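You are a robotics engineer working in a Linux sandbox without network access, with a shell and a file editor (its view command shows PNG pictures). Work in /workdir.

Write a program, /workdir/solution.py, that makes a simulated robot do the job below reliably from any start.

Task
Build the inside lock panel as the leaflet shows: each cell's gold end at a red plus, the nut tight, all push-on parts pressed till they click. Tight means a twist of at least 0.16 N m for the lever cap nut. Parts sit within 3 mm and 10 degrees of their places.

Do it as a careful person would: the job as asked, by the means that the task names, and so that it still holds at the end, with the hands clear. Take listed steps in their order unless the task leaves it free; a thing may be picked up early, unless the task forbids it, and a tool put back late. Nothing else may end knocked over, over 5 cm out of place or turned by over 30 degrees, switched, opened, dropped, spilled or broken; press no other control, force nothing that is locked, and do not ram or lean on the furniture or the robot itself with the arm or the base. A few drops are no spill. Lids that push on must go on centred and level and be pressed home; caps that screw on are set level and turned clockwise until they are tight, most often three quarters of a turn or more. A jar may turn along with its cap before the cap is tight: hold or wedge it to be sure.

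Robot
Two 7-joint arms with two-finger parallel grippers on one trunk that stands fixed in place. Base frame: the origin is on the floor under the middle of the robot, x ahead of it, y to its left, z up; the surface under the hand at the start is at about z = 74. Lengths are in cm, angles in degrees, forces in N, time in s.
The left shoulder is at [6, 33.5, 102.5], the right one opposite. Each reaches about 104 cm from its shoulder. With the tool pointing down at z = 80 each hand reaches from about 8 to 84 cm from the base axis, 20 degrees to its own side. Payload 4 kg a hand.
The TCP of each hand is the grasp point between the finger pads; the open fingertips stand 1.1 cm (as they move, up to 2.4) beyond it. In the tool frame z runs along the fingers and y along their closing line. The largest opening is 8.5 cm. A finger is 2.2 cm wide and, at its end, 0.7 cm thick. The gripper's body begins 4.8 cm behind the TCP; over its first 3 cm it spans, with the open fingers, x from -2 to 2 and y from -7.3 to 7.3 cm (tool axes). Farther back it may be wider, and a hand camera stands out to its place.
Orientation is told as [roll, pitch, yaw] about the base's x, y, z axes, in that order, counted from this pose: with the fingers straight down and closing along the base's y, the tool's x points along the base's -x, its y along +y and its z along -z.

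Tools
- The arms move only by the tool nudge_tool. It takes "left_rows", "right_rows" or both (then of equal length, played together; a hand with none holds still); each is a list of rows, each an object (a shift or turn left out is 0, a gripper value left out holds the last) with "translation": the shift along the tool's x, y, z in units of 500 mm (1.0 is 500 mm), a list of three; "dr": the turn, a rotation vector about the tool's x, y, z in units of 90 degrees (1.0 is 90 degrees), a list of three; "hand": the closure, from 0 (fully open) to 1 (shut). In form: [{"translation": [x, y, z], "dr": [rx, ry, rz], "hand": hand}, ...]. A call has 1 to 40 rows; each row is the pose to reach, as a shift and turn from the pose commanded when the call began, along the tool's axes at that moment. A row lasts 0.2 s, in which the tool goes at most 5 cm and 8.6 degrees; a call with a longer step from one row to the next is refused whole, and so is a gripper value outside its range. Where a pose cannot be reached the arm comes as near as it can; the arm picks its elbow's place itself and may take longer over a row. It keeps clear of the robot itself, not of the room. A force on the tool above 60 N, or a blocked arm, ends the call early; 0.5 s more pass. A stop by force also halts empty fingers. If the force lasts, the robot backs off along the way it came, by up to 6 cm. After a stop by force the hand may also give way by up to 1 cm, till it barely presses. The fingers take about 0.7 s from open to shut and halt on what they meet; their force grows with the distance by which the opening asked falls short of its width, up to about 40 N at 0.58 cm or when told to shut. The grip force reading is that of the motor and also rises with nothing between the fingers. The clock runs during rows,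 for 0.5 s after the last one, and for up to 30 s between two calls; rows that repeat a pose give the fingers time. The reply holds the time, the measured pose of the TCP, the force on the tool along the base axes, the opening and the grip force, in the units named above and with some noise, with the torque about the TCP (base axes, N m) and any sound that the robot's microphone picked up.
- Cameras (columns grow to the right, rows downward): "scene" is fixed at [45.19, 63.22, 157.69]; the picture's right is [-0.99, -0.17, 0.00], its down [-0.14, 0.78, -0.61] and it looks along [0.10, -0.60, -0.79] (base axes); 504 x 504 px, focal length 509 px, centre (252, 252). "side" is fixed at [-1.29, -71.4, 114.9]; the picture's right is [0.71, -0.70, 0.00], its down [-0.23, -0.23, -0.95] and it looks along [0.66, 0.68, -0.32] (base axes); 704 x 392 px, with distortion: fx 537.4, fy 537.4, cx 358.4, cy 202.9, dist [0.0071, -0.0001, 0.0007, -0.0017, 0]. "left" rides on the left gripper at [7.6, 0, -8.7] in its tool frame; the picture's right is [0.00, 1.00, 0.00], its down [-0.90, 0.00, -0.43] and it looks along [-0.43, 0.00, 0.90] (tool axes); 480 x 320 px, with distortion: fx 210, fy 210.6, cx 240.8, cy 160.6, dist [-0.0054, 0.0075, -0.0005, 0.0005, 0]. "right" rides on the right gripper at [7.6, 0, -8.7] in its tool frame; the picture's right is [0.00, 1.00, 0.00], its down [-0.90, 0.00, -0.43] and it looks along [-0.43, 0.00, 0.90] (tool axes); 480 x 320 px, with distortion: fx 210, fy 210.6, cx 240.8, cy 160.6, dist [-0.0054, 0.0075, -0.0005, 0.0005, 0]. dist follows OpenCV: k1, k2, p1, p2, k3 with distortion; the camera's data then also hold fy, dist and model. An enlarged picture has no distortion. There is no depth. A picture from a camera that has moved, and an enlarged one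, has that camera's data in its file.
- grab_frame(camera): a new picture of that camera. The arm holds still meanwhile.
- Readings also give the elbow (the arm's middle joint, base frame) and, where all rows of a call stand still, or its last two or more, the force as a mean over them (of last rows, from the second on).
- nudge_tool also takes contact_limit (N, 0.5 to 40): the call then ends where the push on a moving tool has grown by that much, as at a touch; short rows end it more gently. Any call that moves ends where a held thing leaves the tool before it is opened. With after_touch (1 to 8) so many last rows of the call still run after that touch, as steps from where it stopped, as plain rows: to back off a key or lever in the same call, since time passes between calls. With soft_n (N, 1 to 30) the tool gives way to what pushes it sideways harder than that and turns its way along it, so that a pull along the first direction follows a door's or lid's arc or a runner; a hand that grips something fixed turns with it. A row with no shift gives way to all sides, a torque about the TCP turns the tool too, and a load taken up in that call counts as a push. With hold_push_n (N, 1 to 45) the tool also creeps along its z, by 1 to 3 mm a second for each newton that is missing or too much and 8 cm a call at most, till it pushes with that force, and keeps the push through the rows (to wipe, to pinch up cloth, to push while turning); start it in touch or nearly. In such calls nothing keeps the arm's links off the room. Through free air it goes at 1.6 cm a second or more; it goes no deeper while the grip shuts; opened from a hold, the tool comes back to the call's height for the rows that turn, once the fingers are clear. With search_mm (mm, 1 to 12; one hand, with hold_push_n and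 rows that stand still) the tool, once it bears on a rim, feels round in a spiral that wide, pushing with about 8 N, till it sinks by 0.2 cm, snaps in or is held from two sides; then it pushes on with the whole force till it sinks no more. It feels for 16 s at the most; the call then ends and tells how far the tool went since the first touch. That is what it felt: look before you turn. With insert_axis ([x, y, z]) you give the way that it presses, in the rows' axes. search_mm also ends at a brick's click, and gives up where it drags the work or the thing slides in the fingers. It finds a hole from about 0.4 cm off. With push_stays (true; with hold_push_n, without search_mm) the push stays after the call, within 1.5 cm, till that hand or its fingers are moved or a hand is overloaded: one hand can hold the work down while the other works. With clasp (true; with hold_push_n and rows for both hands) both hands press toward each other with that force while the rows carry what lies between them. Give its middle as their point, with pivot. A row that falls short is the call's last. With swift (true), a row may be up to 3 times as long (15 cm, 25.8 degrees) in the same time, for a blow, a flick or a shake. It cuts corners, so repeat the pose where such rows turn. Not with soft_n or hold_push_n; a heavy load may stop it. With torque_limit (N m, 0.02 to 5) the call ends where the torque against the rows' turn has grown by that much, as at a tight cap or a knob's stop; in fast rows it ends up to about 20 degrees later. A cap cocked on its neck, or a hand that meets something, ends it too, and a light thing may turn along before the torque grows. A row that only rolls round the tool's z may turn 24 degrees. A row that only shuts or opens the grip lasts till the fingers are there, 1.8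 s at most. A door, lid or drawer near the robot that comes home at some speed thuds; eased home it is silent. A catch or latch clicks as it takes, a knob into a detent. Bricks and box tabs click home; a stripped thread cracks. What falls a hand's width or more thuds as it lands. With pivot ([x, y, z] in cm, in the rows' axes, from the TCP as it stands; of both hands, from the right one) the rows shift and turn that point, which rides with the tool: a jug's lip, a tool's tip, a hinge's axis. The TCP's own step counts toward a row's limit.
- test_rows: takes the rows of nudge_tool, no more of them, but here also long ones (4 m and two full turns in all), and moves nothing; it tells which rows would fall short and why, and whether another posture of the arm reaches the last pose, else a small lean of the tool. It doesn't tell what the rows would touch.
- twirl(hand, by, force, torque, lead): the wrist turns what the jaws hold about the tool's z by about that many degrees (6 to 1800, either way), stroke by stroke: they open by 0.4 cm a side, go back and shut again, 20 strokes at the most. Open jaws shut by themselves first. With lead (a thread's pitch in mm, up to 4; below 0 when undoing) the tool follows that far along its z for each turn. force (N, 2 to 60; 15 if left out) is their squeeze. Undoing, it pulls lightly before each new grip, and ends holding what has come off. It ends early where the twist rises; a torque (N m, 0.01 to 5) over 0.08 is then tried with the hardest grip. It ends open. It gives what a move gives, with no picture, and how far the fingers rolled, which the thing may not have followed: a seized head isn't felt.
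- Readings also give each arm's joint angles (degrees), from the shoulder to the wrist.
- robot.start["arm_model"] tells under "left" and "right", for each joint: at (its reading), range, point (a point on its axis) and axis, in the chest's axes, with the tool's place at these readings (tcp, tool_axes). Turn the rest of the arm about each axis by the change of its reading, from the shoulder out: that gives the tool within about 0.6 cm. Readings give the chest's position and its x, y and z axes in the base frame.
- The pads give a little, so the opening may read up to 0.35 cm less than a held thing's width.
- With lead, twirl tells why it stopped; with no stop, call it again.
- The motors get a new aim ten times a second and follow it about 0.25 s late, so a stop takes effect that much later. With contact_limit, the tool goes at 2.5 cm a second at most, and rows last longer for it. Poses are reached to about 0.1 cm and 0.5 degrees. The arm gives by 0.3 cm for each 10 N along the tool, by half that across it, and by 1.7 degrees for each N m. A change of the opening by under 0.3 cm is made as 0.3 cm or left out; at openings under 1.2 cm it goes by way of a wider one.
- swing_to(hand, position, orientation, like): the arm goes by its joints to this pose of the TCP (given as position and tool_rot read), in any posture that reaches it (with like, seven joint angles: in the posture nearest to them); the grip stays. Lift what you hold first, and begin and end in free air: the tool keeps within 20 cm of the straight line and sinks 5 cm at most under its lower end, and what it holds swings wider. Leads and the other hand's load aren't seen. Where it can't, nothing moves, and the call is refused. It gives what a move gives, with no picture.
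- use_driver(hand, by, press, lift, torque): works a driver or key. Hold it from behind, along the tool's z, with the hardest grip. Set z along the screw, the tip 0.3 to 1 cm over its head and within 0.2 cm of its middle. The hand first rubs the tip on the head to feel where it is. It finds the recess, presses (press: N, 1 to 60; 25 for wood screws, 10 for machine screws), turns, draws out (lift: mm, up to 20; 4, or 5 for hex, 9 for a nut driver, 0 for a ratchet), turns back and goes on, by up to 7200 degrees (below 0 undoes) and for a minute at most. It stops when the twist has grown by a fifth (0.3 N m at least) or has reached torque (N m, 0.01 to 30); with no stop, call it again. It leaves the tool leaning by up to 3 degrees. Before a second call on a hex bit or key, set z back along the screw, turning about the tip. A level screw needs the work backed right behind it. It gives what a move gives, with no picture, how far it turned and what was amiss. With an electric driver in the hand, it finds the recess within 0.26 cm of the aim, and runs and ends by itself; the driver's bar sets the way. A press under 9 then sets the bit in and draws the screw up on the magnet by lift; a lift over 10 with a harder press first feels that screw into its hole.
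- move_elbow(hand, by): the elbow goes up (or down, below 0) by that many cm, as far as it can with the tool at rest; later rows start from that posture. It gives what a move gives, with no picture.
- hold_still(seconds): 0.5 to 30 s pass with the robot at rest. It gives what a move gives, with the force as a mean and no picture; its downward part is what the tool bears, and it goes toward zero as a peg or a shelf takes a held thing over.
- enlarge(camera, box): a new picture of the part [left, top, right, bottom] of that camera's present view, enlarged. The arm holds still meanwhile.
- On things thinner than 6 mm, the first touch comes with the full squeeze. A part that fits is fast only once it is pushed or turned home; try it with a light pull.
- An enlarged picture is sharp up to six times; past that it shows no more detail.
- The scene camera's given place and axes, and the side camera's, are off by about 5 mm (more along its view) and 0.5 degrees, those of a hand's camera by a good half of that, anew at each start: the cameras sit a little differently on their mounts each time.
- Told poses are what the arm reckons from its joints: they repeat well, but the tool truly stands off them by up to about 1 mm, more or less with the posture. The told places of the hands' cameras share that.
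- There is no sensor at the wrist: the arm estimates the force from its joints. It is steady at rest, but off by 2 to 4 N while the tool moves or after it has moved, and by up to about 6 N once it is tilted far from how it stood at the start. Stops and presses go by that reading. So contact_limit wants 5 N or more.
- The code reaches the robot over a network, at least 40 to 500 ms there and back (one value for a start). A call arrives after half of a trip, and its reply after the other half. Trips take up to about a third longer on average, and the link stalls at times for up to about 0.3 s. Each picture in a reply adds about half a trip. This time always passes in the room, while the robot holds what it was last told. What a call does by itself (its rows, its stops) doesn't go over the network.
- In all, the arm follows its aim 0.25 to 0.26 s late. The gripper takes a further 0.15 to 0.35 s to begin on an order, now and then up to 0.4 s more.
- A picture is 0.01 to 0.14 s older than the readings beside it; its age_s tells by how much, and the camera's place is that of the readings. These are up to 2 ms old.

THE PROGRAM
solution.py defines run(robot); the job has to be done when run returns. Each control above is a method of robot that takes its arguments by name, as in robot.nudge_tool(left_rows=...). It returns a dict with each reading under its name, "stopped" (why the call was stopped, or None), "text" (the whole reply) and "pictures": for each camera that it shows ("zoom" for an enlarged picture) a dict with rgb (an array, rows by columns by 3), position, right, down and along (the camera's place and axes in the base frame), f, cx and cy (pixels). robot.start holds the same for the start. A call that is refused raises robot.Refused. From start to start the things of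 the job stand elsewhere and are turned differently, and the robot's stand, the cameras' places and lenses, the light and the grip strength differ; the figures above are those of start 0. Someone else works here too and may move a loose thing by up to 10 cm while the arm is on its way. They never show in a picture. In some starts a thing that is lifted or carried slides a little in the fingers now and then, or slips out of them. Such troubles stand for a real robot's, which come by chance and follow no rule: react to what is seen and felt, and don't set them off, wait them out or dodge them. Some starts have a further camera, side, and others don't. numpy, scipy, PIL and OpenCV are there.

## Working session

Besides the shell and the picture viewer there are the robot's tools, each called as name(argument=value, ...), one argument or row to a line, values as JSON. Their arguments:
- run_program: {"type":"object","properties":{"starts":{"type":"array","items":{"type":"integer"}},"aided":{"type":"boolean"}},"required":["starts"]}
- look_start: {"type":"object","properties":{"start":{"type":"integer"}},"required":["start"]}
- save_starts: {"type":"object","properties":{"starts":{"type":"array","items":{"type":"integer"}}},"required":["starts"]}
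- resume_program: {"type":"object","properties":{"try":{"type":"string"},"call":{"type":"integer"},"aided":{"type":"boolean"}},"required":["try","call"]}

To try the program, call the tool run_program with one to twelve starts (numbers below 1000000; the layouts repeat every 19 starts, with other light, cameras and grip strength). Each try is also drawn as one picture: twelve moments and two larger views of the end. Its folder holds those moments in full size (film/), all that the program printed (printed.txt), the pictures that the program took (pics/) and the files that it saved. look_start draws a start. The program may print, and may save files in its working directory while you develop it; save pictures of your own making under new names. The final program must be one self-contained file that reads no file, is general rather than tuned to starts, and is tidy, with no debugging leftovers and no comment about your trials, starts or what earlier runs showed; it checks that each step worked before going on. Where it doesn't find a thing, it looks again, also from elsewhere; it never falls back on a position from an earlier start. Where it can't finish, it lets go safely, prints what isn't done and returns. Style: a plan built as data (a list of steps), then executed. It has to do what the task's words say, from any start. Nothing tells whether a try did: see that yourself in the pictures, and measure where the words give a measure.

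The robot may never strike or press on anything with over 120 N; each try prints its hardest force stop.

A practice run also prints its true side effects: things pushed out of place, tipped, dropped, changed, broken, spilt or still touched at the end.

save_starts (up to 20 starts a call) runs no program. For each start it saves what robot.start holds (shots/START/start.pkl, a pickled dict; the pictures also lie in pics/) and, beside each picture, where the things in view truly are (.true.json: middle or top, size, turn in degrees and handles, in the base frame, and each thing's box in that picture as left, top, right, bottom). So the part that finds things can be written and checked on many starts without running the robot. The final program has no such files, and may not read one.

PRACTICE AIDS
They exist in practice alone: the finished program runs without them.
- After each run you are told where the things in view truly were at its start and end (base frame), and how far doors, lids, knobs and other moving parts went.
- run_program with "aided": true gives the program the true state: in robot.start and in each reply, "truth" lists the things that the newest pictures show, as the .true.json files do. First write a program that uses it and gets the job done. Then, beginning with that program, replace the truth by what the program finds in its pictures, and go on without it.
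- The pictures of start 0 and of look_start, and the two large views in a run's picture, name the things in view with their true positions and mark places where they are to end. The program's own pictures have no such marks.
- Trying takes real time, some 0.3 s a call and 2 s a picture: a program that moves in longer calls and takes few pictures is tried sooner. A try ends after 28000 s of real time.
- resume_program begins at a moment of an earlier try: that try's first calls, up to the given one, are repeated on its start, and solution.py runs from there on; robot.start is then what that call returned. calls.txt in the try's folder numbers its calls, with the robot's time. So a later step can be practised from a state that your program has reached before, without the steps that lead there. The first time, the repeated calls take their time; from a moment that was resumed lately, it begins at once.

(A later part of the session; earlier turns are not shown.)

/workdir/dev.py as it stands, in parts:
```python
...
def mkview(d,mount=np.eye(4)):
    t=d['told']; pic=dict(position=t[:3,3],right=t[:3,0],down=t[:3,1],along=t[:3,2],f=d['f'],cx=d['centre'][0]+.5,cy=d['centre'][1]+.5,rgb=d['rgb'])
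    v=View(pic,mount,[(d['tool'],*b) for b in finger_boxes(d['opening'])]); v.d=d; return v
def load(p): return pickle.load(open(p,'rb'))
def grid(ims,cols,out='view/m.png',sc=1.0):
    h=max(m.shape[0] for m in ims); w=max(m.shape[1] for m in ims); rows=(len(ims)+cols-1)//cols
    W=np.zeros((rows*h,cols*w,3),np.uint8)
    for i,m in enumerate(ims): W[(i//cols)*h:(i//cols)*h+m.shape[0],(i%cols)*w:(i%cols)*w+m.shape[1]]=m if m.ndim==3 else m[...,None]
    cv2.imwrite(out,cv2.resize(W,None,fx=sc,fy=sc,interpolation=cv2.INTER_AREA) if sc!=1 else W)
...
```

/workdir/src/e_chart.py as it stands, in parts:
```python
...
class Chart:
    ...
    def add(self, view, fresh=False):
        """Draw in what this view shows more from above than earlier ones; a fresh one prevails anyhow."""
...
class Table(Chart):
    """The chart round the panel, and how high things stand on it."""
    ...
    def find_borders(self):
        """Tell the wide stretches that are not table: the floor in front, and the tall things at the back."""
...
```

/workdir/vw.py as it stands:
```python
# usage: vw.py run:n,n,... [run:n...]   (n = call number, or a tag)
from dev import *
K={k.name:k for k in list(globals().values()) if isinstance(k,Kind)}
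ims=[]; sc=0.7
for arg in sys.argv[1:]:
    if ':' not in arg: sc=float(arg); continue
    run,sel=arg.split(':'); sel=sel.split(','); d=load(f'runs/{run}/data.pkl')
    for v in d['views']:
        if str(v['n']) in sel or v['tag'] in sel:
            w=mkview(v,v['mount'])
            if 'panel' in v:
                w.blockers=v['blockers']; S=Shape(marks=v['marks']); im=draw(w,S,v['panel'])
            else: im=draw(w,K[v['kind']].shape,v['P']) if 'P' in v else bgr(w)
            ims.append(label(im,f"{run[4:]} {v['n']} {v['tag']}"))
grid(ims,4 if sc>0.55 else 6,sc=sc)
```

run_program(
  starts=[6,7,9,11,12,13,14,15,16,17,18],
  aided=true,
)

```text
start 6: the program ran to its end; ended at 1234 s after 644 calls; force stops 0; side effects: none; picture: runs/025_start6/film.png
truly, at the start (base frame, cm): large trim ring middle [54.3, 25.6, 74.4], turned 142.0 degrees; medium trim ring middle [59.1, 44.7, 74.4], turned -145.0 degrees; small trim ring middle [47.1, 13.7, 74.4], turned 154.0 degrees; paddle lever middle [71.2, 36.1, 75.2], turned -138.0 degrees; battery cell middle [52.8, -8.8, 74.7], turned 66.0 degrees; battery cell middle [52.5, -29.7, 75.3], turned -90.0 degrees; battery cell middle [52.9, -37.3, 75.3], turned 178.0 degrees; battery cell middle [60.8, -44.9, 74.7], turned -179.0 degrees; lever cap nut middle [49.5, 8.2, 74.7], turned -151.0 degrees; turn piece middle [80.9, 7.7, 75.0], turned -88.0 degrees; privacy button middle [55.8, -3.2, 74.8], turned 38.0 degrees; lamp lens middle [54.8, -17.9, 74.6], turned 168.0 degrees; radio module middle [49.4, -17.7, 74.5], turned 8.0 degrees; cell bay cover middle [74.8, -32.1, 74.6], turned -147.0 degrees; cell rest middle [52.5, -32.0, 74.5], turned -90.0 degrees; inside panel shell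 middle [64.0, 0.0, 78.1], turned -90.0 degrees
truly, at the end (base frame, cm): large trim ring middle [64.0, 1.2, 77.9], turned 59.0 degrees; medium trim ring middle [64.0, 6.8, 77.9], turned 115.0 degrees; small trim ring middle [64.1, 11.6, 77.9], turned 94.0 degrees; paddle lever middle [59.7, 1.3, 79.5], turned -91.0 degrees; battery cell middle [64.0, -9.2, 76.6], turned -90.0 degrees; battery cell middle [64.0, -14.6, 76.6], turned 89.0 degrees; battery cell middle [64.0, -12.7, 76.6], turned -90.0 degrees; battery cell middle [64.0, -11.0, 76.6], turned 89.0 degrees; lever cap nut middle [64.0, 1.3, 81.4], turned 128.0 degrees; turn piece middle [64.0, 6.9, 79.4], turned -91.0 degrees; privacy button middle [64.1, 11.7, 79.1], turned -43.0 degrees; lamp lens middle [64.1, 15.2, 78.2], turned 107.0 degrees; radio module middle [64.0, -5.7, 76.7], turned -91.0 degrees; cell bay cover middle [63.9, -9.5, 77.9], turned -90.0 degrees; cell rest middle [52.5, -32.0, 74.5], turned -90.0 degrees
the fingers did not close on the turn piece

start 7: the program ran to its end; ended at 301 s after 122 calls; force stops 0; side effects: none; picture: runs/025_start7/film.png
truly, at the start (base frame, cm): large trim ring middle [38.8, 43.7, 74.4], turned -112.0 degrees; medium trim ring middle [50.9, 31.3, 74.4], turned 170.0 degrees; small trim ring middle [69.2, 17.9, 74.4], turned -61.0 degrees; paddle lever middle [57.2, 43.6, 75.2], turned 118.0 degrees; battery cell middle [39.2, -14.4, 74.7], turned -129.0 degrees; battery cell middle [36.5, -30.5, 75.0], turned 109.0 degrees; battery cell middle [34.6, -39.8, 74.7], turned -152.0 degrees; battery cell middle [42.8, -43.3, 75.1], turned 166.0 degrees; lever cap nut middle [56.2, 24.2, 74.7], turned -16.0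 degrees; turn piece middle [66.6, 34.7, 75.0], turned -81.0 degrees; privacy button middle [38.3, 4.9, 74.8], turned -134.0 degrees; lamp lens middle [43.7, 3.4, 74.6], turned 170.0 degrees; radio module middle [69.6, -4.6, 74.5], turned 175.0 degrees; cell bay cover middle [66.7, -27.3, 74.6], turned -147.0 degrees; inside panel shell middle [54.0, 0.0, 78.1], turned -90.0 degrees; cell rest middle [42.5, -32.8, 74.5], turned -89.0 degrees
truly, at the end (base frame, cm): large trim ring middle [38.8, 43.7, 74.4], turned -112.0 degrees; medium trim ring middle [50.9, 31.3, 74.4], turned 170.0 degrees; small trim ring middle [69.2, 17.9, 74.4], turned -61.0 degrees; paddle lever middle [57.2, 43.6, 75.2], turned 118.0 degrees; battery cell middle [39.2, -14.4, 74.7], turned -129.0 degrees; battery cell middle [36.5, -30.5, 75.0], turned 109.0 degrees; battery cell middle [34.6, -39.8, 74.7], turned -152.0 degrees; battery cell middle [42.8, -43.3, 75.1], turned 166.0 degrees; lever cap nut middle [56.2, 24.2, 74.7], turned -16.0 degrees; turn piece middle [66.6, 34.7, 75.0], turned -81.0 degrees; privacy button middle [38.3, 4.9, 74.8], turned -134.0 degrees; lamp lens middle [43.7, 3.4, 74.6], turned 170.0 degrees; radio module middle [68.4, 0.1, 74.5], turned 90.0 degrees; cell bay cover middle [66.7, -27.3, 74.6], turned -147.0 degrees; cell rest middle [42.5, -32.8, 74.5], turned -89.0 degrees
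the radio module is not where it was seen
swing_to was refused: it found no way there; nothing moved
Stopped, as swing_to was refused: it found no way there; nothing moved. Not fitted: radio module, cell, cell, cell, cell, cell bay cover, large trim ring, medium trim ring, small trim ring, lamp lens, privacy button, turn piece, paddle lever, lever cap nut.

start 9: the program ran to its end; ended at 1605 s after 758 calls; force stops 0; side effects: none; picture: runs/025_start9/film.png
truly, at the start (base frame, cm): large trim ring middle [47.6, 42.9, 74.4], turned 55.0 degrees; medium trim ring middle [27.3, 38.2, 74.4], turned -87.0 degrees; small trim ring middle [55.3, 39.3, 74.4], turned -18.0 degrees; paddle lever middle [56.2, 28.3, 75.2], turned 15.0 degrees; battery cell middle [33.8, -9.4, 74.7], turned 96.0 degrees; battery cell middle [25.3, -15.8, 74.7], turned 160.0 degrees; battery cell middle [42.1, -14.9, 74.7], turned -126.0 degrees; battery cell middle [28.5, -35.5, 74.7], turned 23.0 degrees; lever cap nut middle [43.4, 34.0, 74.7], turned 24.0 degrees; turn piece middle [32.1, -7.3, 75.0], turned 42.0 degrees; privacy button middle [27.4, 15.1, 74.8], turned -162.0 degrees; lamp lens middle [52.3, -0.7, 74.6], turned -126.0 degrees; radio module middle [26.6, 4.4, 74.5], turned -108.0 degrees; cell bay cover middle [55.8, -23.7, 74.6], turned -78.0 degrees; inside panel shell middle [44.0, 10.0, 78.1], turned -90.0 degrees; cell rest middle [32.5, -22.0, 74.5], turned -90.0 degrees
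truly, at the end (base frame, cm): large trim ring middle [44.0, 11.2, 77.9], turned -45.0 degrees; medium trim ring middle [44.0, 16.8, 77.9], turned -103.0 degrees; small trim ring middle [44.1, 21.6, 77.9], turned -119.0 degrees; paddle lever middle [39.7, 11.3, 79.5], turned -91.0 degrees; battery cell middle [44.0, 0.9, 76.6], turned 90.0 degrees; battery cell middle [44.0, -1.0, 76.6], turned 90.0 degrees; battery cell middle [44.0, -2.8, 76.6], turned -90.0 degrees; battery cell middle [44.0, -4.5, 76.6], turned 89.0 degrees; lever cap nut middle [44.0, 11.3, 81.4], turned -118.0 degrees; turn piece middle [44.1, 16.9, 79.4], turned 89.0 degrees; privacy button middle [44.1, 21.7, 79.1], turned -143.0 degrees; lamp lens middle [44.1, 25.2, 78.2], turned 153.0 degrees; radio module middle [44.0, 4.3, 76.7], turned 89.0 degrees; cell bay cover middle [43.9, 0.5, 77.9], turned 89.0 degrees; cell rest middle [32.5, -22.0, 74.5], turned -90.0 degrees
the left hand was stopped on its way: stopped (left hand): the held thing left the tool; the commanded pose is now the measured one
the fingers did not get round the cell
the left hand was stopped on its way: stopped (left hand): the held thing left the tool; the commanded pose is now the measured one

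start 11: the program ran to its end; ended at 1362 s after 655 calls; force stops 0; side effects: none; picture: runs/025_start11/film.png
truly, at the start (base frame, cm): large trim ring middle [51.1, 38.4, 74.4], turned 72.0 degrees; medium trim ring middle [42.4, 27.8, 74.4], turned 16.0 degrees; small trim ring middle [52.6, 14.3, 74.4], turned -45.0 degrees; paddle lever middle [68.0, 20.3, 75.2], turned 18.0 degrees; battery cell middle [44.8, -27.7, 74.7], turned -172.0 degrees; battery cell middle [40.3, -35.9, 74.7], turned 71.0 degrees; battery cell middle [40.1, -45.2, 74.7], turned -63.0 degrees; battery cell middle [46.5, -56.5, 74.7], turned -90.0 degrees; lever cap nut middle [70.4, 11.0, 74.7], turned -1.0 degrees; turn piece middle [48.8, -14.1, 75.0], turned -128.0 degrees; privacy button middle [44.6, 18.1, 74.8], turned 90.0 degrees; lamp lens middle [42.3, -15.5, 74.6], turned -11.0 degrees; radio module middle [47.2, -21.2, 74.5], turned -133.0 degrees; cell bay cover middle [69.7, -27.0, 74.6], turned -97.0 degrees; cell rest middle [47.5, -42.0, 74.5], turned -90.0 degrees; inside panel shell middle [59.0, -10.0, 78.1], turned -90.0 degrees
truly, at the end (base frame, cm): large trim ring middle [59.0, -8.9, 77.9], turned -32.0 degrees; medium trim ring middle [59.1, -3.3, 77.9], turned -57.0 degrees; small trim ring middle [59.1, 1.6, 77.9], turned -105.0 degrees; paddle lever middle [54.7, -8.7, 79.5], turned -91.0 degrees; battery cell middle [59.0, -22.9, 76.6], turned -90.0 degrees; battery cell middle [59.0, -19.3, 76.6], turned -90.0 degrees; battery cell middle [59.0, -21.0, 76.6], turned 90.0 degrees; battery cell middle [59.0, -24.6, 76.6], turned 90.0 degrees; lever cap nut middle [59.0, -8.8, 81.4], turned -96.0 degrees; turn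 piece middle [59.1, -3.2, 79.4], turned -91.0 degrees; privacy button middle [59.1, 1.6, 79.1], turned 130.0 degrees; lamp lens middle [59.1, 5.1, 78.2], turned -52.0 degrees; radio module middle [59.0, -15.8, 76.7], turned -92.0 degrees; cell bay cover middle [58.9, -19.6, 77.9], turned -90.0 degrees; cell rest middle [47.5, -42.0, 74.5], turned -90.0 degrees
the radio module is not where it was seen
the cell bay cover is not where it was seen

start 12: the program ran to its end; ended at 1429 s after 776 calls; force stops 0; side effects: lever nut is still touched; picture: runs/025_start12/film.png
truly, at the start (base frame, cm): large trim ring middle [43.9, 32.6, 74.4], turned -78.0 degrees; medium trim ring middle [42.7, 39.8, 74.4], turned 114.0 degrees; small trim ring middle [42.2, 21.4, 74.4], turned -121.0 degrees; paddle lever middle [72.0, 28.0, 75.2], turned 165.0 degrees; battery cell middle [46.8, -19.6, 74.7], turned 43.0 degrees; battery cell middle [55.9, -24.9, 74.7], turned 85.0 degrees; battery cell middle [51.4, -39.5, 75.3], turned -99.0 degrees; battery cell middle [42.6, -36.9, 74.7], turned -153.0 degrees; lever cap nut middle [53.2, 31.4, 74.7], turned 121.0 degrees; turn piece middle [70.8, 3.9, 75.0], turned 164.0 degrees; privacy button middle [67.5, -2.5, 74.8], turned -105.0 degrees; lamp lens middle [38.5, 3.7, 74.6], turned 164.0 degrees; radio module middle [71.7, -12.6, 74.5], turned 109.0 degrees; cell bay cover middle [71.0, -28.4, 74.6], turned -61.0 degrees; cell rest middle [51.8, -37.2, 74.5], turned -99.0 degrees; inside panel shell middle [59.0, -5.0, 78.1], turned -90.0 degrees
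truly, at the end (base frame, cm): large trim ring middle [46.0, 2.7, 77.3], turned -168.0 degrees; medium trim ring middle [46.8, 8.2, 77.3], turned 2.0 degrees; small trim ring middle [47.6, 13.0, 77.4], turned -96.0 degrees; paddle lever middle [41.6, 3.4, 78.8], turned -99.0 degrees; battery cell middle [44.5, -7.6, 76.0], turned -99.0 degrees; battery cell middle [43.6, -13.0, 75.9], turned -97.0 degrees; battery cell middle [44.2, -9.4, 76.0], turned 81.0 degrees; battery cell middle [43.9, -11.2, 76.0], turned -99.0 degrees; lever cap nut middle [45.9, 2.7, 81.4], turned 45.0 degrees; turn piece middle [46.8, 8.2, 78.8], turned 81.0 degrees; privacy button middle [47.5, 13.0, 78.6], turned -33.0 degrees; lamp lens middle [48.1, 16.4, 77.6], turned 115.0 degrees; radio module middle [44.9, -4.2, 76.1], turned -99.0 degrees; cell bay cover middle [44.3, -8.0, 77.2], turned 81.0 degrees; inside panel shell middle [45.8, 1.5, 77.5], turned -99.0 degrees; cell rest middle [51.8, -37.2, 74.5], turned -99.0 degrees
the paddle lever is not where it was seen
the lever cap nut does not go onto its seat
Stopped, as the left hand was stopped on its way: stopped in row 2 (left hand): the force on the tool changed by as much as was asked; the commanded pose now lies on the row's line, as far along as the tool got. Not fitted: lever cap nut.
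The left hand stays where it is, as the left hand was stopped on its way: stopped in row 2 (left hand): the force on the tool changed by as much as was asked; the commanded pose now lies on the row's line, as far along as the tool got.

start 13: the program ran to its end; ended at 1662 s after 898 calls; force stops 0; side effects: none; picture: runs/025_start13/film.png
truly, at the start (base frame, cm): large trim ring middle [75.6, 12.1, 74.4], turned 29.0 degrees; medium trim ring middle [49.4, 18.3, 74.4], turned -116.0 degrees; small trim ring middle [47.3, 27.9, 74.4], turned -57.0 degrees; paddle lever middle [58.9, 22.8, 75.2], turned 146.0 degrees; battery cell middle [59.9, -28.5, 74.7], turned 31.0 degrees; battery cell middle [52.5, -34.7, 75.3], turned -90.0 degrees; battery cell middle [63.4, -37.9, 74.7], turned -107.0 degrees; battery cell middle [57.7, -56.3, 74.7], turned -41.0 degrees; lever cap nut middle [77.6, 3.6, 74.7], turned 66.0 degrees; turn piece middle [76.1, -10.9, 75.0], turned -149.0 degrees; privacy button middle [52.4, -1.4, 74.8], turned -163.0 degrees; lamp lens middle [45.7, -36.8, 74.6], turned -152.0 degrees; radio module middle [44.4, -44.6, 74.5], turned -49.0 degrees; cell bay cover middle [76.7, -37.5, 74.6], turned -37.0 degrees; cell rest middle [52.5, -37.0, 74.5], turned -90.0 degrees; inside panel shell middle [64.0, -5.0, 78.1], turned -90.0 degrees
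truly, at the end (base frame, cm): large trim ring middle [64.0, -3.9, 77.9], turned -76.0 degrees; medium trim ring middle [64.1, 1.7, 77.9], turned 166.0 degrees; small trim ring middle [64.1, 6.5, 77.9], turned -138.0 degrees; paddle lever middle [59.7, -3.9, 79.5], turned -91.0 degrees; battery cell middle [64.0, -16.1, 76.6], turned -90.0 degrees; battery cell middle [63.9, -19.7, 76.6], turned 89.0 degrees; battery cell middle [64.0, -14.2, 76.6], turned -90.0 degrees; battery cell middle [64.0, -17.8, 76.6], turned -90.0 degrees; lever cap nut middle [64.0, -3.9, 81.4], turned 121.0 degrees; turn piece middle [64.1, 1.7, 79.4], turned -90.0 degrees; privacy button middle [64.1, 6.5, 79.1], turned -52.0 degrees; lamp lens middle [64.1, 10.0, 78.2], turned -176.0 degrees; radio module middle [64.0, -10.9, 76.7], turned -91.0 degrees; cell bay cover middle [63.9, -14.7, 77.9], turned 90.0 degrees; cell rest middle [52.5, -37.0, 74.5], turned -90.0 degrees
the radio module is not where it was seen
the right hand was stopped on its way: stopped in row 3 (right hand): the held thing left the tool; the commanded pose is now the measured one
the right hand was stopped on its way: stopped in row 3 (right hand): the held thing left the tool; the commanded pose is now the measured one
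the cell bay cover is not where it was seen
the right hand was stopped on its way: stopped (right hand): the held thing left the tool; the commanded pose is now the measured one
the left hand was stopped on its way: stopped (left hand): the held thing left the tool; the commanded pose is now the measured one

start 14: the program ran to its end; ended at 1150 s after 625 calls; force stops 0; side effects: none; picture: runs/025_start14/film.png
truly, at the start (base frame, cm): large trim ring middle [41.1, -6.3, 74.4], turned 119.0 degrees; medium trim ring middle [47.5, 31.5, 74.4], turned -116.0 degrees; small trim ring middle [54.1, 15.3, 74.4], turned 75.0 degrees; paddle lever middle [63.2, 9.2, 75.2], turned -166.0 degrees; battery cell middle [41.5, -19.6, 74.7], turned 30.0 degrees; battery cell middle [37.7, -32.9, 75.3], turned -81.0 degrees; battery cell middle [39.9, -42.1, 75.3], turned -90.0 degrees; battery cell middle [50.9, -55.1, 74.7], turned -129.0 degrees; lever cap nut middle [53.7, 21.2, 74.7], turned 81.0 degrees; turn piece middle [41.1, 6.2, 75.0], turned -112.0 degrees; privacy button middle [66.8, -12.8, 74.8], turned -97.0 degrees; lamp lens middle [64.4, -4.8, 74.6], turned 86.0 degrees; radio module middle [66.5, -21.1, 74.5], turned 78.0 degrees; cell bay cover middle [52.4, -43.5, 74.6], turned 167.0 degrees; inside panel shell middle [54.0, -10.0, 78.1], turned -90.0 degrees; cell rest middle [39.9, -39.8, 74.5], turned -90.0 degrees
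truly, at the end (base frame, cm): large trim ring middle [54.0, -8.9, 77.9], turned 79.0 degrees; medium trim ring middle [54.1, -3.3, 77.9], turned 163.0 degrees; small trim ring middle [54.1, 1.5, 77.9], turned 14.0 degrees; paddle lever middle [49.7, -8.8, 79.5], turned -91.0 degrees; battery cell middle [54.0, -21.1, 76.6], turned 90.0 degrees; battery cell middle [54.0, -19.3, 76.6], turned -90.0 degrees; battery cell middle [54.0, -24.6, 76.6], turned 90.0 degrees; battery cell middle [53.9, -22.9, 76.6], turned -90.0 degrees; lever cap nut middle [54.0, -8.9, 81.4], turned -8.0 degrees; turn piece middle [54.1, -3.3, 79.4], turned -90.0 degrees; privacy button middle [54.1, 1.5, 79.1], turned -18.0 degrees; lamp lens middle [54.1, 5.0, 78.2], turned 145.0 degrees; radio module middle [54.0, -15.9, 76.7], turned -89.0 degrees; cell bay cover middle [53.9, -19.7, 77.9], turned -90.0 degrees; cell rest middle [39.9, -39.8, 74.5], turned -90.0 degrees

start 15: the program ran to its end; ended at 1387 s after 617 calls; force stops 0; side effects: none; picture: runs/025_start15/film.png
truly, at the start (base frame, cm): large trim ring middle [37.3, 3.5, 74.4], turned -137.0 degrees; medium trim ring middle [42.1, 27.2, 74.4], turned -147.0 degrees; small trim ring middle [57.9, 19.7, 74.4], turned -9.0 degrees; paddle lever middle [49.3, 38.9, 75.2], turned 145.0 degrees; battery cell middle [44.3, -24.2, 74.7], turned 72.0 degrees; battery cell middle [37.2, -29.2, 74.7], turned -178.0 degrees; battery cell middle [50.5, -43.7, 75.1], turned -83.0 degrees; battery cell middle [50.8, -51.9, 74.7], turned 95.0 degrees; lever cap nut middle [43.9, 13.4, 74.7], turned 159.0 degrees; turn piece middle [66.1, 33.0, 75.0], turned -134.0 degrees; privacy button middle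 [48.7, 21.8, 74.8], turned -91.0 degrees; lamp lens middle [43.8, -4.0, 74.6], turned -115.0 degrees; radio module middle [66.3, -8.8, 74.5], turned -99.0 degrees; cell bay cover middle [62.4, -31.8, 74.6], turned 103.0 degrees; inside panel shell middle [54.0, -5.0, 78.1], turned -90.0 degrees; cell rest middle [45.0, -41.1, 74.5], turned -79.0 degrees
truly, at the end (base frame, cm): large trim ring middle [54.0, -4.0, 77.9], turned -178.0 degrees; medium trim ring middle [53.9, 1.7, 77.9], turned 136.0 degrees; small trim ring middle [53.9, 6.5, 77.9], turned -83.0 degrees; paddle lever middle [49.7, -3.9, 79.5], turned -90.0 degrees; battery cell middle [54.1, -16.1, 76.6], turned 90.0 degrees; battery cell middle [54.2, -19.7, 76.6], turned 90.0 degrees; battery cell middle [54.1, -14.2, 76.6], turned -90.0 degrees; battery cell middle [54.1, -17.9, 76.6], turned -90.0 degrees; lever cap nut middle [54.0, -3.9, 81.4], turned 90.0 degrees; turn piece middle [54.0, 1.7, 79.4], turned -90.0 degrees; privacy button middle [53.9, 6.5, 79.1], turned -170.0 degrees; lamp lens middle [53.9, 10.0, 78.2], turned -55.0 degrees; radio module middle [54.0, -10.9, 76.7], turned -91.0 degrees; cell bay cover middle [54.0, -14.7, 77.9], turned -90.0 degrees; cell rest middle [45.0, -41.1, 74.5], turned -79.0 degrees

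start 16: the program ran to its end; ended at 1016 s after 613 calls; force stops 0; side effects: none; picture: runs/025_start16/film.png
truly, at the start (base frame, cm): large trim ring middle [51.2, 24.6, 74.4], turned -141.0 degrees; medium trim ring middle [45.6, 41.2, 74.4], turned 62.0 degrees; small trim ring middle [39.3, 2.0, 74.4], turned -17.0 degrees; paddle lever middle [61.2, 33.2, 75.2], turned 146.0 degrees; battery cell middle [38.0, -20.1, 74.7], turned 150.0 degrees; battery cell middle [53.8, -35.9, 74.7], turned 23.0 degrees; battery cell middle [36.9, -40.6, 74.7], turned -153.0 degrees; battery cell middle [49.1, -48.4, 75.0], turned -102.0 degrees; lever cap nut middle [64.1, -10.5, 74.7], turned -7.0 degrees; turn piece middle [44.7, 28.7, 75.0], turned 177.0 degrees; privacy button middle [65.7, -18.3, 74.8], turned 30.0 degrees; lamp lens middle [67.6, 11.4, 74.6], turned 44.0 degrees; radio module middle [42.8, 21.3, 74.5], turned 13.0 degrees; cell bay cover middle [64.7, -34.3, 74.6], turned 76.0 degrees; inside panel shell middle [54.0, -5.0, 78.1], turned -90.0 degrees
truly, at the end (base frame, cm): large trim ring middle [54.0, -3.7, 77.9], turned 138.0 degrees; medium trim ring middle [54.0, 1.9, 77.9], turned -38.0 degrees; small trim ring middle [54.0, 6.7, 77.9], turned 23.0 degrees; paddle lever middle [61.2, 33.2, 75.2], turned 146.0 degrees; battery cell middle [54.1, -16.0, 76.6], turned 90.0 degrees; battery cell middle [54.1, -17.7, 76.6], turned -90.0 degrees; battery cell middle [54.1, -19.6, 76.6], turned 90.0 degrees; battery cell middle [54.1, -14.1, 76.6], turned -90.0 degrees; lever cap nut middle [64.1, -10.5, 74.7], turned -7.0 degrees; turn piece middle [44.7, 28.7, 75.0], turned 177.0 degrees; privacy button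 middle [61.1, -19.3, 74.8], turned 176.0 degrees; lamp lens middle [54.0, 10.2, 78.2], turned -34.0 degrees; radio module middle [54.0, -10.7, 76.7], turned -91.0 degrees; cell bay cover middle [54.0, -14.5, 77.9], turned 90.0 degrees; cell rest middle [44.8, -38.5, 74.5], turned -97.0 degrees
the cell bay cover does not go onto its seat
the right hand was stopped on its way: stopped in row 5 (right hand): the held thing left the tool; the commanded pose is now the measured one
the privacy button was not found
Stopped, as the privacy button was not found. Not fitted: privacy button, turn piece, paddle lever, lever cap nut.

start 17: the program ran to its end; ended at 1236 s after 631 calls; force stops 0; side effects: none; picture: runs/025_start17/film.png
truly, at the start (base frame, cm): large trim ring middle [44.5, 24.9, 74.4], turned -76.0 degrees; medium trim ring middle [37.5, 30.9, 74.4], turned -154.0 degrees; small trim ring middle [39.0, 37.5, 74.4], turned -177.0 degrees; paddle lever middle [58.7, 37.5, 75.2], turned -113.0 degrees; battery cell middle [38.9, -1.7, 74.7], turned 70.0 degrees; battery cell middle [35.9, -20.5, 74.7], turned 15.0 degrees; battery cell middle [49.3, -23.6, 75.1], turned -128.0 degrees; battery cell middle [34.2, -33.2, 74.7], turned 30.0 degrees; lever cap nut middle [64.7, 26.5, 74.7], turned 100.0 degrees; turn piece middle [35.9, 14.4, 75.0], turned -123.0 degrees; privacy button middle [46.4, 10.1, 74.8], turned 8.0 degrees; lamp lens middle [67.4, -8.0, 74.6], turned -177.0 degrees; radio module middle [66.7, 16.9, 74.5], turned -98.0 degrees; cell bay cover middle [58.6, -28.8, 74.6], turned -112.0 degrees; cell rest middle [44.3, -24.4, 74.5], turned -99.0 degrees; inside panel shell middle [54.0, 10.0, 78.1],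 turned -90.0 degrees
truly, at the end (base frame, cm): large trim ring middle [54.0, 11.2, 77.9], turned -157.0 degrees; medium trim ring middle [54.1, 16.9, 77.9], turned 125.0 degrees; small trim ring middle [54.1, 21.6, 77.9], turned 82.0 degrees; paddle lever middle [49.7, 11.3, 79.5], turned -91.0 degrees; battery cell middle [54.0, -1.0, 76.6], turned 90.0 degrees; battery cell middle [54.0, -2.8, 76.6], turned -90.0 degrees; battery cell middle [54.0, 0.8, 76.6], turned -90.0 degrees; battery cell middle [54.0, -4.6, 76.6], turned 89.0 degrees; lever cap nut middle [54.0, 11.2, 81.4], turned 4.0 degrees; turn piece middle [54.1, 16.8, 79.4], turned -91.0 degrees; privacy button middle [54.1, 21.6, 79.1], turned -74.0 degrees; lamp lens middle [54.1, 25.1, 78.2], turned 41.0 degrees; radio module middle [54.0, 4.2, 76.7], turned -90.0 degrees; cell bay cover middle [53.9, 0.4, 77.9], turned -90.0 degrees; cell rest middle [44.3, -24.4, 74.5], turned -99.0 degrees

start 18: the program ran to its end; ended at 851 s after 494 calls; force stops 0; side effects: none; picture: runs/025_start18/film.png
truly, at the start (base frame, cm): large trim ring middle [41.2, 32.0, 74.4], turned -65.0 degrees; medium trim ring middle [29.6, 38.3, 74.4], turned -155.0 degrees; small trim ring middle [46.2, 38.5, 74.4], turned -82.0 degrees; paddle lever middle [56.4, 8.8, 75.2], turned 142.0 degrees; battery cell middle [35.0, -22.1, 74.7], turned 128.0 degrees; battery cell middle [37.1, -33.8, 75.3], turned -85.0 degrees; battery cell middle [27.6, -32.0, 74.7], turned -2.0 degrees; battery cell middle [27.1, -40.1, 74.7], turned 51.0 degrees; lever cap nut middle [33.6, 23.0, 74.7], turned -115.0 degrees; turn piece middle [32.3, 3.7, 75.0], turned 168.0 degrees; privacy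 button middle [61.8, 18.7, 74.8], turned 151.0 degrees; lamp lens middle [27.6, -7.3, 74.6], turned -27.0 degrees; radio module middle [28.6, -20.4, 74.5], turned 149.0 degrees; cell bay cover middle [53.6, -39.4, 74.6], turned 45.0 degrees; inside panel shell middle [44.0, 0.0, 78.1], turned -90.0 degrees; cell rest middle [37.3, -36.1, 74.5], turned -85.0 degrees
truly, at the end (base frame, cm): large trim ring middle [41.2, 32.0, 74.4], turned -65.0 degrees; medium trim ring middle [29.6, 38.3, 74.4], turned -155.0 degrees; small trim ring middle [46.2, 38.5, 74.4], turned -82.0 degrees; paddle lever middle [56.4, 8.8, 75.2], turned 142.0 degrees; battery cell middle [44.1, -11.1, 76.6], turned 90.0 degrees; battery cell middle [44.1, -14.7, 76.6], turned 90.0 degrees; battery cell middle [44.2, -9.3, 76.6], turned 90.0 degrees; battery cell middle [44.2, -12.9, 76.6], turned -90.0 degrees; lever cap nut middle [33.6, 23.0, 74.7], turned -115.0 degrees; turn piece middle [32.3, 3.7, 75.0], turned 168.0 degrees; privacy button middle [61.8, 18.7, 74.8], turned 151.0 degrees; lamp lens middle [27.6, -7.3, 74.6], turned -27.0 degrees; radio module middle [44.1, -5.9, 76.7], turned -91.0 degrees; cell bay cover middle [44.1, -9.7, 77.9], turned 90.0 degrees; cell rest middle [37.3, -36.1, 74.5], turned -85.0 degrees
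the cell is not where it was seen
the large trim ring was not found
Stopped, as the large trim ring was not found. Not fitted: large trim ring, medium trim ring, small trim ring, lamp lens, privacy button, turn piece, paddle lever, lever cap nut.
```

```bash
cd /workdir; ls runs | tail -11 | tr '\n' ' '; echo; grep -A75 "FIND lever cap nut" runs/025_start12/log.txt | cut -c1-190 | head -84
```

```text
025_start11 025_start12 025_start13 025_start14 025_start15 025_start16 025_start17 025_start18 025_start6 025_start7 025_start9 
 1324.3   FIND lever cap nut #716
 1336.6       recognise lever cap nut #720 [-5.73 36.5  -0.02 -0.03  0.   -0.14] 0.77
 1338.8       triangulate [-5.75 36.46 -0.02 -0.03  0.   -0.14] 0.74
 1338.8   route left w 2.6 fits True tilt 0 cost 0.01 stop None cpu 0.2
 1338.8   PICK #722
 1345.2       confirm #725 [ 0.03 -0.03  0.  ] 0.73
 1351.6     #729 nudge l {'contact_limit': 7} tip [-5.81 36.39  0.43] F [-0.1, -0.8, -1.2] w 3.67 
 1351.6       confirm #730 [-0.03  0.02  0.  ] 0.78
 1355.2       inspect #733 [ 0.04 -0.06  0.02 -0.06 -0.1   0.  ] free [-0.09  0.18 -1.49] ag 0.84 y -0.06
 1355.2   picked w 2.57
 1355.2   INSERT #733
 1360.4       inspect #736 [-0.22 -0.02 -0.    0.09 -0.13 -0.  ] free [-0.26  0.04 -0.4 ] ag 0.84 y -0.08
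 1360.4       align #737 [ 0.08 -0.1   0.12] n 103 ag 0.83
 1363.2     #738 nudge l {'contact_limit': 8} tip [0.1  0.92 8.98] F [0.0, -0.6, 0.0] w 2.57 
 1369.4     #742 nudge l {'contact_limit': 6} tip [-0.11  0.94  7.8 ] F [-1.1, -0.6, -0.5] w 2.51 ['stopped in row 10 (left hand)']
 1369.4     START_THREAD #742
 1371.3       #743 nudge l {'hold_push_n': 5} tip [0.01 0.94 7.69] F [-1.5, 0.6, 4.8] w 2.51 
 1373.9       #744 nudge l {} tip [-0.1   1.    7.69] F [-0.3, 0.2, 3.8] w 2.51 
 1375.0       #745 nudge l {} tip [-0.1   1.    7.69] F [0.3, -0.1, 2.6] w 2.51 
 1376.2       #746 nudge l {} tip [-0.11  1.01  7.69] F [1.0, -0.7, 2.1] w 2.51 
 1377.3       #747 nudge l {} tip [-0.1   1.01  7.7 ] F [0.7, -0.4, -0.1] w 2.51 
 1378.5       #748 nudge l {} tip [-0.1   0.99  7.77] F [0.5, -0.2, -0.9] w 2.51 
 1379.6       #749 nudge l {} tip [-0.11  1.    7.92] F [0.5, -0.3, -1.7] w 2.51 
 1380.8       #750 nudge l {} tip [-0.12  1.03  8.05] F [0.1, -0.1, -1.6] w 2.51 
 1382.7       #751 nudge l {'hold_push_n': 3} tip [-0.1   1.    7.67] F [-0.4, 1.0, 2.6] w 2.51 
 1385.7       #752 nudge l {} tip [0.08 0.93 7.67] F [-1.1, -0.9, 4.1] w 2.51 
 1387.6       inspect #754 [-0.24 -0.    0.02  0.08 -0.38 -0.  ] free [-0.39  0.2  -1.9 ] ag 0.86 y -0.08
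 1387.6       align #755 [ 0.05 -0.06  0.12] n 100 ag 0.18
 1391.0     #756 nudge l {'contact_limit': 8} tip [-0.04  0.67  9.11] F [-0.2, -0.8, -8.1] w 2.51 
 1396.5     #760 nudge l {'contact_limit': 6} tip [-0.    0.73  8.64] F [-0.5, -1.8, -5.3] w 2.51 ['stopped in row 7 (left hand)']
 1402.7     #761 nudge l {'hold_push_n': 10, 'search_mm': 3} tip [-0.12  0.31  8.61] F [-0.5, -1.1, -1.4] w 2.51 ['the left tool went since the first touch: [-0.13, -0.42, 0.0]']
 1404.4       inspect #763 [ 0.04  0.06  0.02  0.04 -0.22 -0.  ] free [-0.07  0.15 -1.67] ag 0.87 y -0.02
 1404.4       align #764 [ 0.05 -0.04  0.12] n 102 ag 0.13
 1407.0     #765 nudge l {'contact_limit': 8} tip [-0.05  0.84  9.04] F [-1.1, -0.9, -8.7] w 2.51 
 1412.5     #769 nudge l {'contact_limit': 6} tip [0.08 0.78 8.63] F [0.0, -1.8, -5.4] w 2.51 ['stopped in row 7 (left hand)']
 1418.5     #770 nudge l {'hold_push_n': 10, 'search_mm': 3} tip [-0.1  -0.    8.61] F [-0.1, -3.3, -2.5] w 2.51 ['the left tool went since the first touch: [-0.19, -0.78, 0.0]']
 1420.2   insert TROUBLE the lever cap nut does not go onto its seat
 1420.2   RECOVER #771
 1423.6     #773 nudge l {'contact_limit': 12} tip [-13.51  -9.57   6.82] F [-0.7, -0.1, -4.0] w 2.51 ['stopped in row 2 (left hand)']
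 1423.6   recover TROUBLE the left hand was stopped on its way: stopped in row 2 (left hand): the force on the tool changed by as much as was asked; the commanded pose now lies on the row's 
 1423.6 fit TROUBLE the left hand was stopped on its way: stopped in row 2 (left hand): the force on the tool changed by as much as was asked; the commanded pose now lies on the row's line, 
 1423.6 RECOVER #773
 1427.6   #775 nudge l {'contact_limit': 12} tip [-13.13   7.67   6.55] F [-0.4, -1.6, -8.1] w 2.48 ['stopped in row 2 (left hand)']
 1427.6 recover TROUBLE the left hand was stopped on its way: stopped in row 2 (left hand): the force on the tool changed by as much as was asked; the commanded pose now lies on the row's li
 1428.7 cpu 54.544704855
```

```bash
cd /workdir && for s in 6 9 11 13 14 15 17; do echo == $s; awk '/START_THREAD/,/SCREW/' runs/025_start$s/log.txt | grep -o "START_THREAD\|search_mm\|F \[[^]]*\]" | sed 's/F \[[^,]*,[^,]*, //; s/\]//' | tr '\n' ' '; echo; done
```

```text
== 6
START_THREAD 5.8 4.2 1.6 0.6 -2.1 -7.0 3.1 
== 9
START_THREAD 5.2 4.5 2.8 -3.6 -6.8 2.8 
== 11
START_THREAD 5.8 5.1 3.8 3.4 1.7 -3.1 -6.6 3.4 
== 13
START_THREAD 5.9 5.9 2.8 -0.2 -2.8 -4.8 4.0 
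== 14
START_THREAD 5.1 5.2 3.9 2.3 -0.7 -2.4 -7.4 3.1 
== 15
START_THREAD 4.7 3.5 1.5 0.2 -0.7 -0.4 1.7 1.8 0.7 1.5 -0.4 3.9 search_mm 2.3 START_THREAD 5.5 3.0 0.9 -0.4 -1.9 -4.4 -5.7 2.1 
== 17
START_THREAD 4.5 4.5 3.1 1.8 -2.2 -6.6 3.5 
```

```bash
cd /workdir && tail -32 runs/025_start7/log.txt | cut -c1-170; echo; grep -B6 -A14 "left the tool" runs/025_start16/log.txt | cut -c1-170 | head -26; echo; grep -A16 "FIND large" runs/025_start18/log.txt | cut -c1-150
```

```text
  184.5   picked w 3.4
  184.5   SET_DOWN #75
  194.8     #78 nudge l {'contact_limit': 12} tip [14.39  6.56  3.43] F [-1.6, -1.2, 0.5] w 3.4 
  194.8       inspect #79 [-0.17 -0.13  0.07  0.04  1.49  0.07] free [-0.18  0.09  1.45] ag 0.88 y -0.1
  201.4     #83 nudge l {'contact_limit': 6} tip [14.24  6.34  0.51] F [-2.9, -0.7, 0.4] w 3.4 
  205.1   route right w 3.4 fits False tilt 55 cost 1.3 stop [-13.63  -4.73   0.    -0.06  -0.01  -0.07] cpu 3.5
  205.1   PICK #85
  218.1       confirm #89 [ 0.02 -0.07  0.  ] 0.0
  218.1     confirm TROUBLE the radio module is not where it was seen
  218.1   pick TROUBLE the radio module is not where it was seen
  218.1   RECOVER #89
  230.9   FIND radio module #94
  233.7       recognise radio module #96 [  14.36    7.33    0.49   -0.22 -127.11  127.25] 0.98
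  236.2       triangulate [  14.37    7.34    0.49   -0.22 -127.11  127.25] 0.92
  236.2   route right w 3.4 fits False tilt 35 cost 0.84 stop [ 14.11 -13.52   0.02  -0.06  -0.01  -0.07] cpu 3.6
  236.2   PICK #98
  257.8       confirm #102 [0.02 0.01 0.  ] 0.85
  264.8     #106 nudge r {'contact_limit': 7} tip [14.37  4.65  0.56] F [-0.6, -3.3, 2.5] w 4.53 
  264.8       confirm #107 [-0.05 -0.02  0.  ] 0.81
  268.8       inspect #110 [-0.07  0.11  0.08 -0.04  0.21 -0.39] free [-0.08  0.1   0.12] ag 0.81 y 0.11
  268.8   picked w 3.4
  268.8   SET_DOWN #110
  271.1     REFUSED swing_to swing_to was refused: it found no way there; nothing moved
  271.1   set_down TROUBLE swing_to was refused: it found no way there; nothing moved
  271.1   RECOVER #112
  271.1     REFUSED swing_to swing_to was refused: it found no way there; nothing moved
  271.1   recover TROUBLE swing_to was refused: it found no way there; nothing moved
  271.1 fit TROUBLE swing_to was refused: it found no way there; nothing moved
  271.1 RECOVER #113
  275.0   #115 nudge r {'contact_limit': 12} tip [14.55 -1.27  4.4 ] F [1.4, -2.3, 2.3] w 3.4 
  280.2   #116 nudge r {'contact_limit': 6} tip [14.51 -1.31  0.38] F [0.4, -2.9, 1.3] w 3.4 
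  300.7 cpu 18.621718682

  836.9       confirm #492 [-0.04 -0.    0.  ] 0.77
  842.4     #496 nudge r {'contact_limit': 7} tip [ 11.68 -13.29   0.44] F [0.2, 1.8, 0.9] w 3.46 
  842.4       confirm #497 [ 0.09 -0.02  0.  ] 0.75
  845.2       inspect #500 [-0.06 -0.08  0.06 -0.17  0.73 -0.  ] free [-0.11  0.12  0.75] ag 0.78 y -0.08
  845.2   picked w 2.24
  845.2   INSERT #500
  846.9     #501 nudge r {} tip [ 11.66 -13.29  11.55] F [1.5, 0.4, -1.2] w 0.0 ['stopped in row 5 (right hand): the held thing left the tool; the commanded pose is now t
  846.9   insert TROUBLE the right hand was stopped on its way: stopped in row 5 (right hand): the held thing left the tool; the commanded pose is now the measured one
  846.9   RECOVER #501
  851.3   FIND privacy button #505
  853.2       recognise privacy button #507 [10.06 -5.46  0.01 -0.08 -0.   -0.06] 0.0
  857.6       recognise privacy button #511 [  7.09 -14.26   0.02  -0.08  -0.    -0.06] 0.0
  869.8       recognise privacy button #516 [ 5.94 36.58 -0.05 -0.08 -0.   -0.06] 0.0
  874.4       recognise privacy button #520 [-8.89 33.66 -0.05 -0.08 -0.   -0.06] 0.0
  920.9       recognise privacy button #551 [  7.02 -14.34   0.02  -0.08  -0.    -0.06] 0.0
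  924.4       recognise privacy button #555 [10.03 -5.56  0.01 -0.08 -0.   -0.06] 0.0
  934.8       recognise privacy button #560 [-8.87 33.65 -0.05 -0.08 -0.   -0.06] 0.0
  939.9       recognise privacy button #564 [ 9.51 42.71 -0.06 -0.08 -0.   -0.06] 0.0
  986.1       recognise privacy button #595 [  7.04 -14.3    0.02  -0.08  -0.    -0.06] 0.0
  996.0       recognise privacy button #600 [-8.86 33.66 -0.05 -0.08 -0.   -0.06] 0.0
 1000.4       recognise privacy button #604 [ 9.61 42.69 -0.06 -0.08 -0.   -0.06] 0.0
 1009.4       recognise privacy button #609 [10.04 -5.55  0.01 -0.08 -0.   -0.06] 0.0

  688.4   FIND large trim ring #386
  690.9       recognise large trim ring #388 [ -9.16 -28.39  -0.     0.    -0.    -0.1 ] 0.24
  695.7       recognise large trim ring #392 [ -7.75 -44.05  -0.     0.    -0.    -0.1 ] 0.17
  704.1       recognise large trim ring #397 [ 9.6   5.64  0.    0.   -0.   -0.1 ] 0.0
  714.2       recognise large trim ring #402 [ -5.59 -28.1   -0.     0.    -0.    -0.1 ] 0.22
  756.3       recognise large trim ring #432 [ -4.81 -36.27  -0.     0.    -0.    -0.1 ] 0.14
  766.2       recognise large trim ring #437 [ 9.58  5.59  0.    0.   -0.   -0.1 ] 0.0
  775.4       recognise large trim ring #442 [ -4.19 -43.48  -0.     0.    -0.    -0.1 ] 0.15
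  779.7       recognise large trim ring #446 [ -5.62 -28.07  -0.     0.    -0.    -0.1 ] 0.2
  822.0       recognise large trim ring #476 [ -4.92 -35.54  -0.     0.    -0.    -0.1 ] 0.13
  831.9       recognise large trim ring #481 [ 9.59  5.58  0.    0.   -0.   -0.1 ] 0.0
  841.1       recognise large trim ring #486 [ -4.17 -43.5   -0.     0.    -0.    -0.1 ] 0.13
  845.3       recognise large trim ring #490 [ -7.72 -43.99  -0.     0.    -0.    -0.1 ] 0.15
  847.3   find TROUBLE the large trim ring was not found
  847.3 fit TROUBLE the large trim ring was not found
  850.8 cpu 37.111356247
```

```bash
cd /workdir && for s in 9 13; do grep -B3 -A6 "^ *[0-9.]* *#.*left the tool" runs/025_start$s/log.txt | grep -v "TROUBLE\|RECOVER\|picked w" | cut -c1-150; done; grep -B12 "did not close" runs/025_start6/log.txt | cut -c1-150
```

```text
  219.2       inspect #96 [-0.05  0.09  0.09 -0.14  0.36  0.42] free [-0.07  0.12  0.25] ag 0.8 y 0.09
  219.2   SET_DOWN #96
  228.8     #98 swing l {} tip [-14.87 -10.13   8.74] F [-1.1, -2.1, -1.5] w 0.0 ['stopped (left hand): the held thing left the tool; the commanded po
  241.9   FIND radio module #103
  244.9       recognise radio module #105 [-16.28 -10.27   0.5  -72.79  63.54 -63.59] 0.92
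  247.1       triangulate [-16.29 -10.26   0.5  -72.78  63.54 -63.6 ] 0.88
  247.1   route right w 3.4 fits False tilt 0 cost 0.17 stop [-12.25  -3.15   0.5  -90.04  -0.    -0.01] cpu 3.5
--
  960.5       inspect #501 [-0.04 -0.03  0.07  0.21 -0.13  0.  ] free [-0.06  0.09 -0.27] ag 0.98 y -0.03
  960.5   SET_DOWN #501
  965.3     #503 swing l {} tip [-10.19   3.69   7.57] F [0.6, -1.4, 1.5] w 0.0 ['stopped (left hand): the held thing left the tool; the commanded pos
  970.8   FIND medium trim ring #507
  973.3       recognise medium trim ring #509 [-10.58   5.79  -0.01  -0.04  -0.01  -0.  ] 1.0
  975.2       triangulate [-10.59   5.8   -0.01  -0.04  -0.01  -0.  ] 0.9
  975.2   route right w 3.7 fits True tilt 0 cost 0.02 stop None cpu 0.2
  165.5       inspect #90 [-0.04 -0.02 -0.04 -0.38 -0.37 -0.38] free [-0.03 -0.05 -0.32] ag 0.91 y -0.02
  165.5   SET_DOWN #90
  170.8     #93 nudge r {'contact_limit': 12} tip [-13.5   -5.32   3.07] F [0.7, -0.2, 4.3] w 0.0 ['stopped in row 3 (right hand): the held thing left
  175.7   FIND radio module #97
  178.2       recognise radio module #99 [-12.31  -4.58   0.49 -52.54 -90.58  90.46] 0.95
  180.2       triangulate [-12.33  -4.59   0.49 -52.59 -90.52  90.4 ] 0.93
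  180.2   route left w 3.4 fits False tilt 55 cost 1.37 stop [-13.58  12.3    0.01   0.07  -0.01  -0.22] cpu 3.4
--
  551.4       inspect #339 [-0.    0.07 -0.04 -0.1  -0.44 -0.11] free [ 0.   -0.05 -0.38] ag 0.87 y 0.07
  551.4   INSERT #339
  552.7     #340 nudge r {} tip [ 12.75 -32.51   5.73] F [-1.3, -1.9, 2.2] w 4.2 ['stopped in row 3 (right hand): the held thing left the tool; the co
  561.3     #342 nudge r {'contact_limit': 12} tip [  6.57 -33.37   3.98] F [-0.2, -1.9, 3.5] w 0.0 
  566.3     #343 nudge r {'contact_limit': 6} tip [  6.48 -33.38   0.04] F [-2.0, 0.2, 5.1] w 0.0 
  571.5   FIND cell bay cover #347
  576.7       recognise cell bay cover #349 [ 12.81 -32.63  -0.04   0.06  -0.04  55.01] 1.0
--
  739.6       inspect #440 [-0.01  0.01  0.01 -0.03 -0.48  0.  ] free [-0.02  0.02 -0.55] ag 0.98 y 0.01
  739.6   INSERT #440
  743.0     #442 swing r {} tip [-9.57 -3.35  9.75] F [-2.1, -0.5, 1.0] w 2.31 ['heard: thud', 'stopped (right hand): the held thing left the tool; th
  746.8     #444 nudge r {'contact_limit': 12} tip [-13.62  12.14   3.9 ] F [-1.0, 0.8, 2.9] w 0.0 
  751.7     #445 nudge r {'contact_limit': 6} tip [-13.59  12.22   0.04] F [-0.8, -1.2, 5.9] w 0.0 
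  763.4   FIND large trim ring #450
  771.5       recognise large trim ring #453 [ -9.8  -39.63  -0.05   0.07  -0.01  -0.22] 0.2
--
 1147.1       inspect #697 [ 0.04 -0.02  0.01  0.    0.8   0.  ] free [0.03 0.03 0.99] ag 0.75 y -0.02
 1147.1   INSERT #697
 1150.6     #699 swing l {} tip [-9.83  4.47 11.62] F [-0.7, 1.8, 0.1] w 0.0 ['heard: thud', 'stopped (left hand): the held thing left the tool; the c
 1154.9   FIND privacy button #703
 1156.9       recognise privacy button #705 [-10.26   4.43   0.     0.07  -0.01  -0.22] 0.73
 1158.5       triangulate [-10.27   4.45   0.     0.07  -0.01  -0.22] 0.73
 1158.5   route left w 2.3 fits True tilt 0 cost 0.01 stop None cpu 0.2
  797.3     #485 nudge l {'hold_push_n': 20} tip [ 0.17 11.5   5.98] F [-8.9, 2.4, 21.2] w 0.0 
  799.0     #486 nudge l {'contact_limit': 20} tip [ 0.14 11.53  5.92] F [-9.6, 3.4, 24.5] w 0.0 ['heard: snap']
  800.8     #487 nudge l {'hold_push_n': 32} tip [ 0.15 11.52  5.91] F [-13.6, 4.2, 31.9] w 0.0 
  802.4 DONE privacy button
  802.4   FIND turn piece #488
  807.6       recognise turn piece #491 [16.86  7.6   0.    0.    0.    1.7 ] 0.9
  809.5       triangulate [  16.87    7.61    0.     -0.      0.01 -178.13] 0.83
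  809.5   route left w 2.8 fits False tilt 25 cost 0.57 stop [-13.63  -9.74  -0.     0.    -0.01 179.95] cpu 3.1
  809.5   PICK #493
  817.9       confirm #496 [-0.01 -0.03  0.  ] 0.86
  822.5     #499 nudge l {'contact_limit': 7} tip [16.5   7.58  0.62] F [-1.9, 0.9, 0.1] w 3.89 
  822.5       confirm #500 [0.03 0.01 0.  ] 0.82
  824.2   pick TROUBLE the fingers did not close on the turn piece
```

```bash
cd /workdir && ./py vw.py 025_start16:511,551 025_start7:85,89 025_start6:496,500 025_start13:450 0.8 && cp view/m.png view/a.png && cat > chv.py <<'E'
exec(open('dev.py').read())
ims=[]
for run in sys.argv[1:]:
    d=load(f'runs/{run}/data.pkl'); tab=Table(d['panel']); 
    for v in d['views']:
        if v['tag']=='survey' and v['n']<70: tab.add(mkview(v,v['mount']),fresh=True)
    tab.find_borders(); im=(np.clip(tab.colour*120,0,255)).astype(np.uint8)[:,:,::-1].copy(); im[~tab.open,2]=255; ims.append(np.rot90(im))
grid(ims,1)
E
./py chv.py 025_start18; python - <<'E'
import pickle
d=pickle.load(open('/workdir/runs/025_start16/data.pkl','rb'))
print([t for v in d['views'] if v['n']==511 for t in v['truth'] if 'button' in t['name']])
E
```

```text
[{'name': 'privacy button', 'centre': [61.1, -19.3, 74.8], 'size': [2.3, 2.3, 1.6], 'yaw': 176.0, 'tilt': 180, 'foot_top_z': [74.0, 75.6]}]
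```

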